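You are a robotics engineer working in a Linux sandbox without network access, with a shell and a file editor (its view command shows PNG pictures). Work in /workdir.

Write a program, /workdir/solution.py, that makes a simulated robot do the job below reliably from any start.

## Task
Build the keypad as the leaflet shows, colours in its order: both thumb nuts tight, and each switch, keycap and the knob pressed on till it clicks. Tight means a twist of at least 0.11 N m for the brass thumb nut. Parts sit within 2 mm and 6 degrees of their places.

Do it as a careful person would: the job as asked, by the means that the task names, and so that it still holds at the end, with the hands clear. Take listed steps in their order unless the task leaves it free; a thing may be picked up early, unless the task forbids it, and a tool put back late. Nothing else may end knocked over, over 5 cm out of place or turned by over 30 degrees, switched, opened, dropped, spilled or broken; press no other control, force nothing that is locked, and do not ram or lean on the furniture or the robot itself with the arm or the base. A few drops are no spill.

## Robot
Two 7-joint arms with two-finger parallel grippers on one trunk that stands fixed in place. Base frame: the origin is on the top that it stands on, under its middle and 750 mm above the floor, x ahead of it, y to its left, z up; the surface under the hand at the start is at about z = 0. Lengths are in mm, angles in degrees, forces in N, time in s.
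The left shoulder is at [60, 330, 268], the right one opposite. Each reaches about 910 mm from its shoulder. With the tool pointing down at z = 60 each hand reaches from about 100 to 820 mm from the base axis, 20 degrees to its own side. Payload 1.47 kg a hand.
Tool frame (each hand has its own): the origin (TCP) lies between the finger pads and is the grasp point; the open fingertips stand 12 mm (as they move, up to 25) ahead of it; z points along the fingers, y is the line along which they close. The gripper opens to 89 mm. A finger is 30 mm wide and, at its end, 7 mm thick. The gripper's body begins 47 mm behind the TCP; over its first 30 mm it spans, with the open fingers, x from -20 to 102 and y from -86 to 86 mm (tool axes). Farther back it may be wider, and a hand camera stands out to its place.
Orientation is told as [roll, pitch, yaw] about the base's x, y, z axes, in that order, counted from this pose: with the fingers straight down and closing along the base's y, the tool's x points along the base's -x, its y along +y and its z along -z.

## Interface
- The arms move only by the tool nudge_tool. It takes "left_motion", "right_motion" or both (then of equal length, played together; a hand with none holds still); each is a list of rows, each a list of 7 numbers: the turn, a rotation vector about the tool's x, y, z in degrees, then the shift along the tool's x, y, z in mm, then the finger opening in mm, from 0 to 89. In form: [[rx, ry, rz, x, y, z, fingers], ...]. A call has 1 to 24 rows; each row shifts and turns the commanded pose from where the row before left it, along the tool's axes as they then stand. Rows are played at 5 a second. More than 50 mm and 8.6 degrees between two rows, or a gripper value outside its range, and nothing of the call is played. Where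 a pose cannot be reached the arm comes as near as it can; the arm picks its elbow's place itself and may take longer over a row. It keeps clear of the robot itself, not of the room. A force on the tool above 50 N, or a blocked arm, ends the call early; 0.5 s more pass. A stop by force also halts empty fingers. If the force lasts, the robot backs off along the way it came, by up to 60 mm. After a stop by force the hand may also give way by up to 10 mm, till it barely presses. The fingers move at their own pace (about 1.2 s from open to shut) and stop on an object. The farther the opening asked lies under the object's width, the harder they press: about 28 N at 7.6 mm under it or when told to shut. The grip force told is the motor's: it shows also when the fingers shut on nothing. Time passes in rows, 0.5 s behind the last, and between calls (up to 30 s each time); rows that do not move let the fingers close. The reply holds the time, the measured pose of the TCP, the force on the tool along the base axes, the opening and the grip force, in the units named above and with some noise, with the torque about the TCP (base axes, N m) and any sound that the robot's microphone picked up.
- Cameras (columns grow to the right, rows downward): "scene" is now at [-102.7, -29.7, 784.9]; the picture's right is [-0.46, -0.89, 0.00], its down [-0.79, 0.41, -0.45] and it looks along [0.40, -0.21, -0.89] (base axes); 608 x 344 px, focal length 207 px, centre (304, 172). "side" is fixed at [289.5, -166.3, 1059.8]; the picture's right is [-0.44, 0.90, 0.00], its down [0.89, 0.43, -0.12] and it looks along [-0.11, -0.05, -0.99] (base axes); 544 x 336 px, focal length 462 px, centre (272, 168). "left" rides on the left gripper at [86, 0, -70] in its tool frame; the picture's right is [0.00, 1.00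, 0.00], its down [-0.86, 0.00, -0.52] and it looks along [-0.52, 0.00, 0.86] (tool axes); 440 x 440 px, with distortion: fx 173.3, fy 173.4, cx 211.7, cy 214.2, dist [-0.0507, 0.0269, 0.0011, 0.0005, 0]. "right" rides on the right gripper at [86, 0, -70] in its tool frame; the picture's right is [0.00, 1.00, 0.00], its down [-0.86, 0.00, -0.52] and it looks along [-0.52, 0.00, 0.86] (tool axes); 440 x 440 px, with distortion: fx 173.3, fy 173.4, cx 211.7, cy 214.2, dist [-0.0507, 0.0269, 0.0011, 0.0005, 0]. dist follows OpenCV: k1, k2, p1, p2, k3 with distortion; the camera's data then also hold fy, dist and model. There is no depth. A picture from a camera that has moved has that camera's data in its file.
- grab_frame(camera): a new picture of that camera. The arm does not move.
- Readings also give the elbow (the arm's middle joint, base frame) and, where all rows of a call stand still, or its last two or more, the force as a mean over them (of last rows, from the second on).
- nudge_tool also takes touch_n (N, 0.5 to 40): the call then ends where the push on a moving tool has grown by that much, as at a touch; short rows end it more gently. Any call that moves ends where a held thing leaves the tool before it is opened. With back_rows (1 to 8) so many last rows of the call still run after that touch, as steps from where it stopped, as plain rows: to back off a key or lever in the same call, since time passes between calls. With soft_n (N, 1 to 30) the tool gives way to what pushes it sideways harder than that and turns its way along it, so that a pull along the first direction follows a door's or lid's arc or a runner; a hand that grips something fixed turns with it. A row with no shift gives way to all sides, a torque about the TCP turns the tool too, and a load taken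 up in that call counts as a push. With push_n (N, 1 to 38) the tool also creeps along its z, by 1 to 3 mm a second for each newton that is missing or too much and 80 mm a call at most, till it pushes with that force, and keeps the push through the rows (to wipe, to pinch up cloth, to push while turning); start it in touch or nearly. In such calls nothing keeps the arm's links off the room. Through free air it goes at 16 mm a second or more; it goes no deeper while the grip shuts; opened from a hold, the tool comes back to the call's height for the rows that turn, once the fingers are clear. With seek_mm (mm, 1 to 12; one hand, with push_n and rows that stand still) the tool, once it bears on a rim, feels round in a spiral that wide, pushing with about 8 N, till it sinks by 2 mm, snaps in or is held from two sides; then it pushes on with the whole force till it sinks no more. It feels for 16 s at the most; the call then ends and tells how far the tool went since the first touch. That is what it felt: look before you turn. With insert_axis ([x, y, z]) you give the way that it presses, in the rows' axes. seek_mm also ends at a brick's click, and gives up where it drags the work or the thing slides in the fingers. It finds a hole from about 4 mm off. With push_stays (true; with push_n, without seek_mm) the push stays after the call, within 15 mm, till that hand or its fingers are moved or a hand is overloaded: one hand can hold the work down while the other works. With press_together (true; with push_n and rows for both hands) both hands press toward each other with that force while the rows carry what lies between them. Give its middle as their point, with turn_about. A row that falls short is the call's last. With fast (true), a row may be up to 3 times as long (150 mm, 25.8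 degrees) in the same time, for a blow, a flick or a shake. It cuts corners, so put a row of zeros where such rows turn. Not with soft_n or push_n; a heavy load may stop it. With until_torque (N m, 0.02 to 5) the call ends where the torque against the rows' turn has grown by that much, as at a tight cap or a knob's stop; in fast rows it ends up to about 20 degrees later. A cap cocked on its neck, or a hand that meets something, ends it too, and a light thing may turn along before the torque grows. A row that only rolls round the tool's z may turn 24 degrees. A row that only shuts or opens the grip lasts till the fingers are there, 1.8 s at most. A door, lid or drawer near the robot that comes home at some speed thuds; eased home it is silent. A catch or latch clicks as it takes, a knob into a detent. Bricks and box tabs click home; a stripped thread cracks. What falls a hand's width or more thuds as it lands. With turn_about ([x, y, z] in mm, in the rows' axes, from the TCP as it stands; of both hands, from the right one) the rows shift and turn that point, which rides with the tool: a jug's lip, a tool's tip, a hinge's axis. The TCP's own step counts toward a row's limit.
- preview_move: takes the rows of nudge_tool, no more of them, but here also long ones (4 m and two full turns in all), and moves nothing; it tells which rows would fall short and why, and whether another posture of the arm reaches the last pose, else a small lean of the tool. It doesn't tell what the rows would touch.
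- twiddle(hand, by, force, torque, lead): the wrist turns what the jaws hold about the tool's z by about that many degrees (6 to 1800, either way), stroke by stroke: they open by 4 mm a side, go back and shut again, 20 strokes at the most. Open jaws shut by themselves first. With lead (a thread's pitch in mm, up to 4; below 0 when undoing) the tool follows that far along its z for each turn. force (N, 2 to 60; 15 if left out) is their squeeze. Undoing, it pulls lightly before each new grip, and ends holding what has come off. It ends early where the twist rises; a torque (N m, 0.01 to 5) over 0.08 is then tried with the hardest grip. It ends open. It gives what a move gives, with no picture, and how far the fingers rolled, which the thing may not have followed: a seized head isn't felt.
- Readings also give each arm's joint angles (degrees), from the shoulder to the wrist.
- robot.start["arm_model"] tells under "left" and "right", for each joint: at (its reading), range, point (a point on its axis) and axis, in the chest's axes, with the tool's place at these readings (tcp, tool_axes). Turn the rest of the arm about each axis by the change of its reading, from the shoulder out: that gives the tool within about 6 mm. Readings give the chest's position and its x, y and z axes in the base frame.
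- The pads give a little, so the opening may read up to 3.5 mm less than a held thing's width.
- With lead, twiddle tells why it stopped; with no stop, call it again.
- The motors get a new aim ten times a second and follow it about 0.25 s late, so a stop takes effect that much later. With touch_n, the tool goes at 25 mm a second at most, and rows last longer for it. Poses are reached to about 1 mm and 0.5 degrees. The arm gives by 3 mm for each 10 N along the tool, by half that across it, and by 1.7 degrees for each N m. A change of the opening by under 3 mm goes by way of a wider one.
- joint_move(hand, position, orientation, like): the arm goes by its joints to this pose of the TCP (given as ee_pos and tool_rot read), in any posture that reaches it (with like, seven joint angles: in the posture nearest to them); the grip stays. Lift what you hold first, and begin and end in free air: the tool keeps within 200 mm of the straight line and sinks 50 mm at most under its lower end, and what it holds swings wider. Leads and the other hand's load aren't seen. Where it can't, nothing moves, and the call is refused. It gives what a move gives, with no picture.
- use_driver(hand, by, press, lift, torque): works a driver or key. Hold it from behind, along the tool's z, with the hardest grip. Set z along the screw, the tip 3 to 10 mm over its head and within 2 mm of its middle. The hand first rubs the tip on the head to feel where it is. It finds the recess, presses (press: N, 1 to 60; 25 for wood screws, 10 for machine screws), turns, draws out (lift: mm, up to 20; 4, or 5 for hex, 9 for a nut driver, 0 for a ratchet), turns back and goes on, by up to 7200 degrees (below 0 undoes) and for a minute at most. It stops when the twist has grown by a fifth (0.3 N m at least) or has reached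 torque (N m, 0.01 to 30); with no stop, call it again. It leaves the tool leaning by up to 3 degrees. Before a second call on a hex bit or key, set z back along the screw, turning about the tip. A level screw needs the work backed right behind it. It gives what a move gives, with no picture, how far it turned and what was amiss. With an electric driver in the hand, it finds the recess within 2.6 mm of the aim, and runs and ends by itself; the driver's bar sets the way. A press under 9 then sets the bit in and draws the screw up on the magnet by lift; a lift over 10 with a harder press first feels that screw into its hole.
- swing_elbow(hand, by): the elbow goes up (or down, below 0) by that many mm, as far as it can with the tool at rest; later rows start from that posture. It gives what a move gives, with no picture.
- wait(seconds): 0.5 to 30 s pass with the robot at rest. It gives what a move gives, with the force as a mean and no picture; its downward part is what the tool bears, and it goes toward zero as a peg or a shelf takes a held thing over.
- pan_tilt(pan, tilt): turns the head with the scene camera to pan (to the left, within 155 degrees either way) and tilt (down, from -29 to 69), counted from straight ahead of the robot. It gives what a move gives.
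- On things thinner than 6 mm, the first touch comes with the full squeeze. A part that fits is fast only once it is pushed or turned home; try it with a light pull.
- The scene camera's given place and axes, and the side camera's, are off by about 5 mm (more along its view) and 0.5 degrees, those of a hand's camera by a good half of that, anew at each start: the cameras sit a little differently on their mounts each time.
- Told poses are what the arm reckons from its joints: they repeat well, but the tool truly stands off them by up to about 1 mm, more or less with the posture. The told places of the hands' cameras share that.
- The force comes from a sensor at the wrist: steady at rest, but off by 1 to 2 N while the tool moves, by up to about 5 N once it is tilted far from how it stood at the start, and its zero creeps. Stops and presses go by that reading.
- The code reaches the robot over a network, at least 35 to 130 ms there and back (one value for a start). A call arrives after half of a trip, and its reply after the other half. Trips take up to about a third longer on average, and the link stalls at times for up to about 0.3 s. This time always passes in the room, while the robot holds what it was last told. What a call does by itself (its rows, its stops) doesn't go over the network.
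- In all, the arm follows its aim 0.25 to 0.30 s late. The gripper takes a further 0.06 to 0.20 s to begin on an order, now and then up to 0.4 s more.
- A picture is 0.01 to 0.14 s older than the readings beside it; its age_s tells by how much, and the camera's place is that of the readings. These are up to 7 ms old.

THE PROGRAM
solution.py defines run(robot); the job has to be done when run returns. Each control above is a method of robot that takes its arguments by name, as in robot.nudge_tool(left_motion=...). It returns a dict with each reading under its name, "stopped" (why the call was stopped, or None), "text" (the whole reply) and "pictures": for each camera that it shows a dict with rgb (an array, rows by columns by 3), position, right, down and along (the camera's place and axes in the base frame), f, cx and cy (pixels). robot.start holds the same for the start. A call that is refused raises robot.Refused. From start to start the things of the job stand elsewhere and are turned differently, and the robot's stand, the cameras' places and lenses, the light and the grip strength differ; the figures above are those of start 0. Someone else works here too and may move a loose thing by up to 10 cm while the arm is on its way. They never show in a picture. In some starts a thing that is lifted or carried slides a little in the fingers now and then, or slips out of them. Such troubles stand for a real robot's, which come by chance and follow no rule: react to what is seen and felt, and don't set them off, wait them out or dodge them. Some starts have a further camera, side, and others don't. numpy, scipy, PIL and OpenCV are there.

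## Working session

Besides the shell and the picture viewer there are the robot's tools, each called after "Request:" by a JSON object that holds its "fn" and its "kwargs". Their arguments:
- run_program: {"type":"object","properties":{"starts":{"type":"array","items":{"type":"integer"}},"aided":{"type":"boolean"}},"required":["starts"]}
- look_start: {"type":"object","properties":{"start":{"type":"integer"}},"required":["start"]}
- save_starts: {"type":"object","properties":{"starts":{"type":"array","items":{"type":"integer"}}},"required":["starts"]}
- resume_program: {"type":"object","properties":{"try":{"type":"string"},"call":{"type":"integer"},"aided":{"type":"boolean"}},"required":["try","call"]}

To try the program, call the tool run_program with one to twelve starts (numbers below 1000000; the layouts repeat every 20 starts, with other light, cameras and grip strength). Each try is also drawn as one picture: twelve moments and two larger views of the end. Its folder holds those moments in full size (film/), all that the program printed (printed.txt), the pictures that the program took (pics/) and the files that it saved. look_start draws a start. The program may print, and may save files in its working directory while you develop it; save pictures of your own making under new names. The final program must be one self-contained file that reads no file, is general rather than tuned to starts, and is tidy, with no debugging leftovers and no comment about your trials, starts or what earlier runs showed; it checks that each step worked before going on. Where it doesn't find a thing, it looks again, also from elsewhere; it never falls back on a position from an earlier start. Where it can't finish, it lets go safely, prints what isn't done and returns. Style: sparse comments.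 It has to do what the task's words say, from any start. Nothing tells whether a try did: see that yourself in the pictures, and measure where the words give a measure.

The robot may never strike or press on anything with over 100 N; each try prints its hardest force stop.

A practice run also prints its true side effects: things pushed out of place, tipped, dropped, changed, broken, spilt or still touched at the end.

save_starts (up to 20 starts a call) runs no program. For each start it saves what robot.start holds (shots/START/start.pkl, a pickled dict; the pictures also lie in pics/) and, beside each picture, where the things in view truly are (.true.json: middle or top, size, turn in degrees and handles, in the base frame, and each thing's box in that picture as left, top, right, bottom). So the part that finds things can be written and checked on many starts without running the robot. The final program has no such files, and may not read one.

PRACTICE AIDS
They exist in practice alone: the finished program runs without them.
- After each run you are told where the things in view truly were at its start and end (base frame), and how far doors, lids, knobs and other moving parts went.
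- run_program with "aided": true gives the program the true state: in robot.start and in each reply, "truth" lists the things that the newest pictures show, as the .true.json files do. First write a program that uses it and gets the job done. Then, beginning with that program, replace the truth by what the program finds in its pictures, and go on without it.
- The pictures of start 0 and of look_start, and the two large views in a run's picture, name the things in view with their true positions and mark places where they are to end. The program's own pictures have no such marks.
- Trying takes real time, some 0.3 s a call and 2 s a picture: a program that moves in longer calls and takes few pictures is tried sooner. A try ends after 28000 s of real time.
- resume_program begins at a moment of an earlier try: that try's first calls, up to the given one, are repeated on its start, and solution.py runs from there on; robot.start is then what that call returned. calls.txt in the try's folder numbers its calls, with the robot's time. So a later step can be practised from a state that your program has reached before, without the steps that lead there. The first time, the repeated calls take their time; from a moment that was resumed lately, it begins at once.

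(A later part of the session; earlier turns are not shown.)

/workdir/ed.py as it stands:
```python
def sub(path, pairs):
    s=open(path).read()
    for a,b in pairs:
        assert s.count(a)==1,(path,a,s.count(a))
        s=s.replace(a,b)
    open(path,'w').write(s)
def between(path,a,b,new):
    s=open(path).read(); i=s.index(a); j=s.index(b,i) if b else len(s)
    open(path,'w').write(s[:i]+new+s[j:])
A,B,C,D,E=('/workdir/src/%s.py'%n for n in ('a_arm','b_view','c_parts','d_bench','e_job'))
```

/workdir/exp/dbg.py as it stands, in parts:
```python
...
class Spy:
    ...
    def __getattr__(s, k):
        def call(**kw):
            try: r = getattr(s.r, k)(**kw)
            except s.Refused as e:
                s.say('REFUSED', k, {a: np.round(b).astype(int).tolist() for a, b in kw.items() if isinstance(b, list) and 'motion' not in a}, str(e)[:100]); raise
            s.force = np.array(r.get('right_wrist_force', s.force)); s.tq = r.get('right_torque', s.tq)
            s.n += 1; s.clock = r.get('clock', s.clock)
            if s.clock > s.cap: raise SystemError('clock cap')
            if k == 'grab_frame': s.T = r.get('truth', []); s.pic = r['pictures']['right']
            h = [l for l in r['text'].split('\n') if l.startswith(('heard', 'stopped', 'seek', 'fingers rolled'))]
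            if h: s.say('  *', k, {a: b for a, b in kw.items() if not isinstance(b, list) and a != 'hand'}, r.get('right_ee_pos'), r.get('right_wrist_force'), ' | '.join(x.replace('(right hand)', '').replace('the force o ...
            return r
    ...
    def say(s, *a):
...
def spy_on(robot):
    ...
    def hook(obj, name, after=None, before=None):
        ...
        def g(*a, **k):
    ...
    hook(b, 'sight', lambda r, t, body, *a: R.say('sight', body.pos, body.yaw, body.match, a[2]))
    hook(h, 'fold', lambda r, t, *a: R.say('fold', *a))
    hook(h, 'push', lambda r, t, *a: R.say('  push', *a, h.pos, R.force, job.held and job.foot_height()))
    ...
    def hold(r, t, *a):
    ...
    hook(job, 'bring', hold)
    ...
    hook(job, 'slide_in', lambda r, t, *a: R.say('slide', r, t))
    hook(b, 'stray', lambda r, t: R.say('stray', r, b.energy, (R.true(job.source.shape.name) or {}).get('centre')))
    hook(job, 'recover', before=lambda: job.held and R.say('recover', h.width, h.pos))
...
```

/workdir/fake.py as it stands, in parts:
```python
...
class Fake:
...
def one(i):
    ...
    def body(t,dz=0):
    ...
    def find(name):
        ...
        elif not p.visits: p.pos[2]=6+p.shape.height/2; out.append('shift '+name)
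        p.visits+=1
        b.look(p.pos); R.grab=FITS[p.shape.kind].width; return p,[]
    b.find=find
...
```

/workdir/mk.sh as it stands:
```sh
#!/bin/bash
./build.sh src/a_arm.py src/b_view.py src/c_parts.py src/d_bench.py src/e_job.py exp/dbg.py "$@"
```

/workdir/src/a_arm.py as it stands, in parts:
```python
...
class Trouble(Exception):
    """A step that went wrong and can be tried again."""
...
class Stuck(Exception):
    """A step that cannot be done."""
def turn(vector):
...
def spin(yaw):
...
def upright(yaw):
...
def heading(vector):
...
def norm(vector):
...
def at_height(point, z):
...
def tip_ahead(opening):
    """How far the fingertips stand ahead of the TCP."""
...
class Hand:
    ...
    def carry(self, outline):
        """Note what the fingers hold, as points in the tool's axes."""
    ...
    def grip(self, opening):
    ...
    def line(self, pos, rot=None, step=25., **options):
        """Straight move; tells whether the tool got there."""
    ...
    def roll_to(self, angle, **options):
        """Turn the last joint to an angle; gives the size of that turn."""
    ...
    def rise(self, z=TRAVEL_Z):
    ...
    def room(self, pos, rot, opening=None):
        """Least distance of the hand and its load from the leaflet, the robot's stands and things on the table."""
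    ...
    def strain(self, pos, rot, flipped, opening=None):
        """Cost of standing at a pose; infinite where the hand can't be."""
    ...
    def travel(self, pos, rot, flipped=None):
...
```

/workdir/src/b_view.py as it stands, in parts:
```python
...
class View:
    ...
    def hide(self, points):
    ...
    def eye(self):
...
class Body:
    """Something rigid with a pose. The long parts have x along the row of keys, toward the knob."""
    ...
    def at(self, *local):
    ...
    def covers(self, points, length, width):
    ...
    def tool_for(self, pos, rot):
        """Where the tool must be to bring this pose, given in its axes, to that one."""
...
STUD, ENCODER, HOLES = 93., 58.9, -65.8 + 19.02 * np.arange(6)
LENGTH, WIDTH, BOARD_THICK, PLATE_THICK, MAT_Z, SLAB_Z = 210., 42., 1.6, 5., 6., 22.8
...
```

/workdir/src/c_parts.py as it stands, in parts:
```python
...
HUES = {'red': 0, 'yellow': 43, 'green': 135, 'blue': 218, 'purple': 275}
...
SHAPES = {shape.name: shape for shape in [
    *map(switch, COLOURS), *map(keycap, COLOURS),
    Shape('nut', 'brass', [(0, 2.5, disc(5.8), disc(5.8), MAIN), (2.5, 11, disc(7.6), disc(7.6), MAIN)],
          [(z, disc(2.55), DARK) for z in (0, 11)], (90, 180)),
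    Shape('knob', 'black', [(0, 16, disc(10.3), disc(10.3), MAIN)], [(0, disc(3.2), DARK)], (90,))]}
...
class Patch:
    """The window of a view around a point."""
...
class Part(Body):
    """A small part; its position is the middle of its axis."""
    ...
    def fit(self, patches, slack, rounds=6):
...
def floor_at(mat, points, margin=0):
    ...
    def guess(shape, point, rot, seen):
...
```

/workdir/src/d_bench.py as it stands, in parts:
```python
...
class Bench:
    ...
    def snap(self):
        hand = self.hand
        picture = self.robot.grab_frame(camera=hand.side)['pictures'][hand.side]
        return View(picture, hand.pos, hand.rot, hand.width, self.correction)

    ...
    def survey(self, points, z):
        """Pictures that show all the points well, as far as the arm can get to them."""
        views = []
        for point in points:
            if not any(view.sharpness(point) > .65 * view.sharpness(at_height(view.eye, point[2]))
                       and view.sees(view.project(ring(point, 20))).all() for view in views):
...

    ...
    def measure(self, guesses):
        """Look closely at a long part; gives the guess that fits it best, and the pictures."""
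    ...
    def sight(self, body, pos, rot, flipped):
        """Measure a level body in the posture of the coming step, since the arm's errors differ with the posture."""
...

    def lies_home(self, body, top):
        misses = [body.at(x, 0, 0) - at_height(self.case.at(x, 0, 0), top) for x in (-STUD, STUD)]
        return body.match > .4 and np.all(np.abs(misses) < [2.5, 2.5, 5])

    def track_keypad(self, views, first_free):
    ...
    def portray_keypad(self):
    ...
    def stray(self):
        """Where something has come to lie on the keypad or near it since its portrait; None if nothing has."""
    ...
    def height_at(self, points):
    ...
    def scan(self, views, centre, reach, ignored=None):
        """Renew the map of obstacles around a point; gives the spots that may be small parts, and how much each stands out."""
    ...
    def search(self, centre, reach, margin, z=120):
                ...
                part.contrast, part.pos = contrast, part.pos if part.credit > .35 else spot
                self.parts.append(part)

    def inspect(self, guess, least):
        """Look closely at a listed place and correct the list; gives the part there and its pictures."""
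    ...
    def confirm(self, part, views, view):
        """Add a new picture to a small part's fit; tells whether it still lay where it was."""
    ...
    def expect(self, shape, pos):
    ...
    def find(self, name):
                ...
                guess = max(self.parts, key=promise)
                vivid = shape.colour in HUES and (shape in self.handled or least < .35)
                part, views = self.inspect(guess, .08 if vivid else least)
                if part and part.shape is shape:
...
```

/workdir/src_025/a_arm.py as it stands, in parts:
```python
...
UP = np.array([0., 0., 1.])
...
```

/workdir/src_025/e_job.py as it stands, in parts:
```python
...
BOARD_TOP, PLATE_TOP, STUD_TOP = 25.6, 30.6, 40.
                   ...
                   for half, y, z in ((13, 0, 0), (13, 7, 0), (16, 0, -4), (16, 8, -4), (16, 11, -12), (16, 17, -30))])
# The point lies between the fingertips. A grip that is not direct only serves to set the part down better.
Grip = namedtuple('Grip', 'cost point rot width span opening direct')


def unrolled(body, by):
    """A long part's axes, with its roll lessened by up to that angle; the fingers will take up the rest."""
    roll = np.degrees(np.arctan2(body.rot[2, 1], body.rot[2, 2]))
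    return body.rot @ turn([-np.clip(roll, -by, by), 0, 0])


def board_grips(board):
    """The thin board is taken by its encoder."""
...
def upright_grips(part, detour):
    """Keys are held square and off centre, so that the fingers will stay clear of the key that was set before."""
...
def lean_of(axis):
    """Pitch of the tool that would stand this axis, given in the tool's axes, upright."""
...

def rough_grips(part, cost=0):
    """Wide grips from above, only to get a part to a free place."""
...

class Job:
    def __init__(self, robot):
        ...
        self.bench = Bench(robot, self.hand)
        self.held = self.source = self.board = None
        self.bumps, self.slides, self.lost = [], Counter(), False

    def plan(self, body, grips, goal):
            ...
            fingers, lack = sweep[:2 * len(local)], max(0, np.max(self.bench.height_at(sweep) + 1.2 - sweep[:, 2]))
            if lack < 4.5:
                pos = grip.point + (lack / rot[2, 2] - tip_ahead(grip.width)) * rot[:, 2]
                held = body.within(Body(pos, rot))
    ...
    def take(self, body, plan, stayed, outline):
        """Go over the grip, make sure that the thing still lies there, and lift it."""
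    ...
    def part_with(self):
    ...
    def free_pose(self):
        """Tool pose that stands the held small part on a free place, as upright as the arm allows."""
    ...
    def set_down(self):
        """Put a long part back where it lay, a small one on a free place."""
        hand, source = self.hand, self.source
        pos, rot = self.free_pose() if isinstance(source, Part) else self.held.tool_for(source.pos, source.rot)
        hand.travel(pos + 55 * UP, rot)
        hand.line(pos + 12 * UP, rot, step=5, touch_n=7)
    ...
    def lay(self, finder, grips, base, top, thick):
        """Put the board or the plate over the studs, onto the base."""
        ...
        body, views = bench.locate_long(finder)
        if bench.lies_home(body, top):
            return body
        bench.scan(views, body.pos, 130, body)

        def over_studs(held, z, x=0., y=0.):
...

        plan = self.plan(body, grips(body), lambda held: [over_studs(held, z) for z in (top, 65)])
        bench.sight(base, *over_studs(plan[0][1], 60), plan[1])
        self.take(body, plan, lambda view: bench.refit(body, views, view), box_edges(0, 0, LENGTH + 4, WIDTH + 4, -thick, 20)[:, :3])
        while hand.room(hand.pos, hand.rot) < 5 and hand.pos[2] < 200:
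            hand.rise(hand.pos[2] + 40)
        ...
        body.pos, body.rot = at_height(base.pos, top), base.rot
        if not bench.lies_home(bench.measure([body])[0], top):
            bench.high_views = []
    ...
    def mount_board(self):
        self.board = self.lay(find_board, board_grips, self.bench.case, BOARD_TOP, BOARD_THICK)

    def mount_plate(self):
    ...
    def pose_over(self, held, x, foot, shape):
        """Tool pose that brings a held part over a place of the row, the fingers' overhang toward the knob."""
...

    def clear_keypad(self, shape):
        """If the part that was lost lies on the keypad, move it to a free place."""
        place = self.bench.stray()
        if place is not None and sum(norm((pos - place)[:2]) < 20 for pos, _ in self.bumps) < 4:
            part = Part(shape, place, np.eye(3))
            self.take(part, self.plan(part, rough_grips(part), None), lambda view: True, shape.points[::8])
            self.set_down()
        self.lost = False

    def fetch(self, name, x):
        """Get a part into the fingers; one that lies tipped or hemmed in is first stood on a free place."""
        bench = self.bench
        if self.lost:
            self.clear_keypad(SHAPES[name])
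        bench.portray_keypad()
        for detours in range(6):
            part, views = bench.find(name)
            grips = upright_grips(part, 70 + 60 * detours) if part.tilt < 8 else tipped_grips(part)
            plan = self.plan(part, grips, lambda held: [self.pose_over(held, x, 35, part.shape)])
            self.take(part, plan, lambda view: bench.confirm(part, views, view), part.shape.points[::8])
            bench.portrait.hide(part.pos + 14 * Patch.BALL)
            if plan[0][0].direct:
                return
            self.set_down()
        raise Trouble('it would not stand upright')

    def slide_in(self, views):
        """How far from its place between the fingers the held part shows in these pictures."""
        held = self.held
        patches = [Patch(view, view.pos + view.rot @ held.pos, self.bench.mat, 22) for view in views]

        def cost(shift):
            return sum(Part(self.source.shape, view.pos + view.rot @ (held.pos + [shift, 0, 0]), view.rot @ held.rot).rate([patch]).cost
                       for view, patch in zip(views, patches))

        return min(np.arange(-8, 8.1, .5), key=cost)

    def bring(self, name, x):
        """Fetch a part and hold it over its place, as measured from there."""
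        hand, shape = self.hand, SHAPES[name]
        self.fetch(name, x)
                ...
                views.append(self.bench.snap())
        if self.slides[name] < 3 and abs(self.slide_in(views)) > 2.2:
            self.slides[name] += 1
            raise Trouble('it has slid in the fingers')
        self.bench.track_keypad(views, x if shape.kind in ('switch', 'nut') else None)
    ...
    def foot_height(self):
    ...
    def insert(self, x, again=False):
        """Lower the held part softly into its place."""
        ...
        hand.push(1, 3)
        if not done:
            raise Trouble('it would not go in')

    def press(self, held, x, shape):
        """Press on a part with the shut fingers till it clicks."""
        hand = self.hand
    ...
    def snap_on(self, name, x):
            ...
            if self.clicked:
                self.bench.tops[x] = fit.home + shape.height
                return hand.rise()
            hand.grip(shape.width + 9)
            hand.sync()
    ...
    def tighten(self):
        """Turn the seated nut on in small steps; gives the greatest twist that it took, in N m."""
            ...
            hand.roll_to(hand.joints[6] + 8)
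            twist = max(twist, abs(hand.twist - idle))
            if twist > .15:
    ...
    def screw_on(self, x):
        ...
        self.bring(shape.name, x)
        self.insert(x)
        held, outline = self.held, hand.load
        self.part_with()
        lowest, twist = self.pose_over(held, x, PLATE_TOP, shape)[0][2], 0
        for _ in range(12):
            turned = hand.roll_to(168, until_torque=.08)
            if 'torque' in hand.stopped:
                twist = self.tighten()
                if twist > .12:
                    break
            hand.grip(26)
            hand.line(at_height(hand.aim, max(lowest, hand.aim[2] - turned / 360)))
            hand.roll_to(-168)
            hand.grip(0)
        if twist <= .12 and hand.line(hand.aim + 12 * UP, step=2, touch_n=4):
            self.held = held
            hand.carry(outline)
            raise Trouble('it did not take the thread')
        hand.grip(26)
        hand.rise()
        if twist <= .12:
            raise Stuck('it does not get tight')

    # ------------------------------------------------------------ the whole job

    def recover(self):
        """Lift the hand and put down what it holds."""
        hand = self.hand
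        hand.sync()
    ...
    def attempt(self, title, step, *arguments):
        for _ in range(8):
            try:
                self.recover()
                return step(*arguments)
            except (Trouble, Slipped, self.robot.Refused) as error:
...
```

```bash
cd /workdir; python3 - <<'E'
from ed import *
sub(D,[("""                vivid = shape.colour in HUES and (shape in self.handled or least < .35)
""","""                vivid = shape.colour in HUES and (shape in self.handled or least < .35) and floor_at(self.mat, guess.pos, 15)
"""),
("""        self.parts.append(part)
        self.handled.add(shape)
""","""        self.parts = [other for other in self.parts if other.shape is not shape or other.match < 1] + [part]
        self.handled.add(shape)
"""),
("""    def lies_home(self, body, top):
        misses = [body.at(x, 0, 0) - at_height(self.case.at(x, 0, 0), top) for x in (-STUD, STUD)]
        return body.match > .4 and np.all(np.abs(misses) < [2.5, 2.5, 5])
""","""    def on_case(self, body):
        return self.case.covers(body.pos + body.edges[:, :3] @ body.rot.T, LENGTH + 4, WIDTH + 4).any()
""")])
between(E,"# The point lies between","def unrolled","""# The point lies between the fingertips. A grip that is not direct only serves to set the part down better.
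Grip = namedtuple('Grip', 'cost point rot width span opening direct leeway', defaults=[4.5])
TIGHT = .11


def lies_home(body, base, top):
    misses = [body.at(x, 0, 0) - at_height(base.at(x, 0, 0), top) for x in (-STUD, STUD)]
    return body.match > .33 and np.all(np.abs(misses) < [2.5, 2.5, 5])


""")
between(E,"def rough_grips","class Job",'''def rough_grips(part):
    """Wide grips from any side, only to get a part to a free place."""
    width, grips = part.shape.width, []
    for yaw, pitch, offset, gap in product(range(0, 360, 30), (0, 9, -9, 22, -22, 38), (0, 4, -4, 8, -8, 12, -12), (20, 13)):
        rot = upright(yaw) @ turn([0, pitch, 0])
        grips.append(Grip(2 * abs(offset) + abs(pitch) + 20 - gap, part.pos + rot @ [offset, 0, 3], rot, 11, width + 9, width + gap, False, 7))
    return grips


def tipped_grips(part):
    """Grips across the part's axis, to stand it up."""
    axis, width, grips = part.rot[:, 2], part.shape.width, []
    sides = [side for side in part.rot.T[:2] if abs(side[2]) < .6]
    if part.shape.round:
        sides = [spin(yaw)[:, 1] for yaw in ([heading(axis)] if part.tilt < 165 else range(0, 180, 30))]
    for side, sign, pitch, offset, gap in product(sides, (1, -1), (0, -12, 12, -21, 21), (0, -6, 6), (12, 7)):
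        down = side * side[2] - UP
        down /= norm(down)
        rot = np.column_stack([np.cross(sign * side, down), sign * side, down]) @ turn([0, pitch, 0])
        lean = lean_of(axis @ rot)
        cost = 2 * abs(lean - np.clip(lean, -20, 60)) + .3 * abs(pitch) + .3 * abs(lean) + 2 * abs(offset) + 2 * (12 - gap)
        grips.append(Grip(cost, part.pos + rot @ [offset, 0, 3], rot, width, width + gap - 4, width + gap, False))
    return grips


''')
sub(E,[("""        self.held = self.source = self.board = None
        self.bumps, self.slides, self.lost = [], Counter(), False
""","""        self.held = self.source = self.board = self.shelf = None
        self.bumps, self.mishaps = [], Counter()
        self.lost = self.overturned = False
"""),
("            if lack < 4.5:\n","            if lack < grip.leeway:\n"),
("""        pos, rot = self.free_pose() if isinstance(source, Part) else self.held.tool_for(source.pos, source.rot)
""","""        pos, rot = self.free_pose() if isinstance(source, Part) else self.held.tool_for(self.shelf.pos, self.shelf.rot)
"""),
("""        hand, source = self.hand, self.source
        pos, rot = self.free_pose() if isinstance(source, Part)""","""        hand = self.hand
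        pos, rot = self.free_pose() if isinstance(self.source, Part)"""),
("""        if bench.lies_home(body, top):
            return body
        bench.scan(views, body.pos, 130, body)
""","""        if lies_home(body, base, top):
            return body
        bench.scan(views, body.pos, 130, body)
        fallen = self.shelf and bench.on_case(body)
        shelf = self.shelf = self.shelf if fallen else body
"""),
("""        plan = self.plan(body, grips(body), lambda held: [over_studs(held, z) for z in (top, 65)])
        bench.sight(base, *over_studs(plan[0][1], 60), plan[1])
""","""        if fallen:
            plan = self.plan(body, grips(body), lambda held: [held.tool_for(shelf.pos + z * UP, shelf.rot) for z in (0, 55)])
        else:
            plan = self.plan(body, grips(body), lambda held: [over_studs(held, z) for z in (top, 65)])
            bench.sight(base, *over_studs(plan[0][1], 60), plan[1])
"""),
("""        while hand.room(hand.pos, hand.rot) < 5 and""","""        if fallen:
            raise Trouble('it lay askew on the case and is taken off again')
        while hand.room(hand.pos, hand.rot) < 5 and"""),
("if not bench.lies_home(bench.measure([body])[0], top):","if not lies_home(bench.measure([body])[0], base, top):"),
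("""        self.board = self.lay(find_board, board_grips, self.bench.case, BOARD_TOP, BOARD_THICK)
""","""        self.board, self.shelf = self.lay(find_board, board_grips, self.bench.case, BOARD_TOP, BOARD_THICK), None
"""),
("""        views = []
        for place in (pos - 70 * rot[:, 0], pos):
""","""        aside, views = pos - 70 * rot[:, 0], []
        front = aside - 60 * self.bench.keypad.rot[:, 1]
        if hand.strain(front, rot, hand.flipped) < 100:
            with suppress(Trouble):
                hand.travel(front, rot)  # it is carried over the open mat, not behind the keypad
        for place in (aside, pos):
"""),
("""        if self.slides[name] < 3 and abs(self.slide_in(views)) > 2.2:
            self.slides[name] += 1
""","""        if self.mishaps['slid'] < 3 and abs(self.slide_in(views)) > 2.2:
            self.mishaps['slid'] += 1
"""),
("""        if not done:
            raise Trouble('it would not go in')
""","""        if not done:
            self.mishaps['stuck'] += 1
            self.overturned = shape.round and self.mishaps['stuck'] % 3 == 0
            raise Trouble('it would not go in')
"""),
("""        for _ in range(8):
            try:
                self.recover()
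""","""        self.mishaps.clear()
        self.hand.refused.clear()
        for _ in range(12):
            try:
                self.recover()
"""),
("""                self.bench.tops[x] = fit.home + shape.height
""","""                self.bench.tops[x] = fit.home + shape.height
                self.bench.loose.remove(name)
""")])
between(E,"    def clear_keypad","    def slide_in",'''    def clear_keypad(self, shape):
        """If the part that was lost lies on the keypad or close beside it, move it to a free place."""
        bench, place = self.bench, self.bench.stray()
        if place is not None:
            bench.expect(shape, place)
            if bench.keypad.covers(place - 9 * bench.keypad.rot[:, 1], 244, 100) and self.mishaps['cleared'] < 4:
                self.mishaps['cleared'] += 1
                part = Part(shape, place, np.eye(3))
                self.take(part, self.plan(part, rough_grips(part), None), lambda view: True, shape.points[::8])
                self.set_down()
        self.lost = False

    def plan_part(self, part, x, detours):
        """How to take a small part: to its place, else to stand it up, else just to get it into the open."""
        if part.credit > .3 or detours % 2:
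            with suppress(Trouble):
                grips = upright_grips(part, 70 + 60 * detours) if part.tilt < 8 else tipped_grips(part)
                return self.plan(part, grips, lambda held: [self.pose_over(held, x, 35, part.shape)])
        return self.plan(part, rough_grips(part), None)

    def fetch(self, name, x):
        """Get a part into the fingers; one that lies tipped or hemmed in is first stood on a free place."""
        bench = self.bench
        if self.lost:
            self.clear_keypad(SHAPES[name])
        bench.portray_keypad()
        for detours in range(6):
            part, views = bench.find(name)
            if self.overturned and part.tilt < 8:
                part.rot = part.rot @ turn([180, 0, 0])
            plan = self.plan_part(part, x, detours)
            self.take(part, plan, lambda view: part.credit < .3 or bench.confirm(part, views, view), part.shape.points[::8])
            self.overturned = False
            bench.portrait.hide(part.pos + 14 * Patch.BALL)
            if plan[0][0].direct:
                return
            self.set_down()
        raise Trouble('it would not stand upright')

''')
between(E,"        self.insert(x)\n        held, outline = self.held, hand.load\n","    # ------------------------------------------------------------ the whole job",'''        self.insert(x)
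        if self.foot_height() < PLATE_TOP + 2.2:
            self.overturned = True
            raise Trouble('it is upside down')
        held, outline = self.held, hand.load
        self.part_with()
        lowest, twists = self.pose_over(held, x, PLATE_TOP, shape)[0][2], [0]
        for _ in range(14):
            turned = hand.roll_to(168, until_torque=.08)
            if 'torque' in hand.stopped:
                twists.append(self.tighten())
                if max(twists) >= TIGHT + .03 or len(twists) > 4:
                    break
            hand.grip(26)
            hand.line(at_height(hand.aim, max(lowest, hand.aim[2] - turned / 360)))
            hand.roll_to(-168)
            hand.grip(0)
        if max(twists) < TIGHT and hand.line(hand.aim + 12 * UP, step=2, touch_n=4):
            self.held = held
            hand.carry(outline)
            raise Trouble('it did not take the thread')
        hand.grip(26)
        hand.rise()
        if max(twists) < TIGHT:
            raise Stuck('it does not get tight')
        self.bench.loose.remove(shape.name)

''')
sub(E,[("twist = max(twist, abs(hand.twist - idle))","twist = max(twist, round(abs(hand.twist - idle), 3))"),
("max(twists) >= TIGHT + .03 or len(twists) > 4:","max(twists) > TIGHT + .025 or max(twists) >= TIGHT and len(twists) > 4:")])
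sub('exp/dbg.py',[("R.say('stray', r, b.energy, ","R.say('stray', r, "),
("    hook(h, 'fold'","    hook(h, 'glide', lambda r, t, *a: R.say('glide', r, a[0], h.pos))\n    hook(h, 'fold'"),
("s.say('REFUSED', k, {a: np.round(b).astype(int).tolist() for a, b in kw.items() if isinstance(b, list) and 'motion' not in a}, str(e)[:100])","s.say('REFUSED', k, np.round(kw.get('position', 0)), str(e)[:20])")])
sub('fake.py',[("        p.visits+=1\n","        p.visits+=1; p.match=p.edge=.9\n")])
E
python3 fake.py 0 3 5 15 2>&1 | cut -c1-400
cat > t40.py <<'E'
import os; os.environ['OMP_NUM_THREADS']=os.environ['OPENBLAS_NUM_THREADS']='1'
from fake import *
def row(a):
    yp,x,z=a; R=Fake(0); job=R.job=Job(R); b=job.bench
    b.case=Body([292.5,yp+125,22.8],spin(-90)); b.mat=Body([250.9,yp+125,6],spin(-90)); job.hand.wall=b.mat.at(-130,94,0); b.keypad=Body([292.5,yp+125,30.6],spin(-90))
    for h in HOLES: b.tops[h]=45
    s=''
    for y in range(yp-240,yp+500,40):
        p=Part(SHAPES['red keycap'],[x,y,max(z,b.height_at(np.array([x,y,0.]))+6)],np.eye(3))
        try: (g,_),f=job.plan(p,rough_grips(p),None); d=(p.pos-(_.tool_for(p.pos,p.rot)[0]+tip_ahead(11)*g.rot[:,2]))[2]; s+=str(int(np.clip(round(d+5),0,9)))
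        except Trouble: s+='X'
    return yp,x,s
with mp.Pool(2) as P:
    for r in P.map(row,[(-410,x,z) for x,z in ((346,12),(342,12),(336,12),(328,12),(320,12),(266,12),(256,12),(150,8),(135,8),(120,8))]+[(-310,342,12),(-510,342,12)],1): print(*r)
E
time python3 t40.py
```

```text
0 418 [] ['fold'] []
3 437 [] ['fold', 'shift blue switch', 'fold'] []
5 437 [] ['fold', 'shift brass nut'] []
15 460 [] ['fold', 'fold', 'shift red switch', 'fold', 'shift green keycap', 'shift yellow keycap'] []
-410 346 8888884444444888888
-410 342 8888884444444888888
-410 336 8888883333333888888
-410 328 8888883311311888888
-410 320 8888888XXXXX7888888
-410 266 8888888XXXXX7888888
-410 256 8888887444448888888
-410 150 8887636366636788888
-410 135 8888669677766888888
-410 120 8888669677666888888
-310 342 8888884444433888888
-510 342 8888884444444888888
real	1m28.677s
user	2m53.270s
sys	0m0.216s
```

```bash
cd /workdir && ls && wc -l src/*.py exp/dbg.py exp/r5.py && cat exp/r5.py
```

```text
__pycache__
build.sh
ed.py
exp
fake.py
kin.py
lg.sh
lg1.sh
meas.py
mk.sh
mkcases.py
mkcases2.py
mkcases3.py
pics
runs
shots
solution.py
src
src_0223
src_024
src_025
start0
t1.py
t10.py
t11.py
t12.py
t13.py
t14.py
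t15.py
t16.py
t17.py
t18.py
t19.py
t2.py
t20.py
t21.py
t22.py
t23.py
t24.py
t25.py
t26.py
t27.py
t28.py
t29.py
t3.py
t30.py
t31.py
t32.py
t33.py
t34.py
t35.py
t36.py
t37.py
t38.py
t39.py
t4.py
t40.py
t5.py
t6.py
t7.py
t8.py
t9.py
tmp
tools.py
vt.py
  340 src/a_arm.py
  265 src/b_view.py
  333 src/c_parts.py
  297 src/d_bench.py
  485 src/e_job.py
    7 src/f_run.py
   88 exp/dbg.py
   24 exp/r5.py
 1839 total

def run(robot):
    R, job = spy_on(robot); h = job.hand; b = job.bench
    snap, seen, todo = b.snap, Counter(), {'yellow switch', 'blue keycap'}
    recover = job.recover
    def rec():
        if job.held and job.source and not getattr(rec, 'own', 0) and (h.width < 8 or job.slides): todo.clear()
        rec.own = 0; recover()
    job.recover = rec
    def dropping():
        name = job.held and isinstance(job.source, Part) and job.source.shape.name
        if name in todo and h.firm:
            seen[name] += 1
            if seen[name] == 2 or R.n % 2:
                todo.discard(name); R.say('TEST DROP', name, seen[name], job.in_hand().pos); rec.own = 1
                h.line(h.aim + np.array([(R.n % 5 - 2) * 6., (R.n % 3 - 1) * 6., 0]))
                h.grip(30); h.grip(0)
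        return snap()
    b.snap = dropping
    def go():
        undone = job.build()
        say_print('undone', undone[:1], len(undone))
        job.withdraw()
    guarded(R, go)
```

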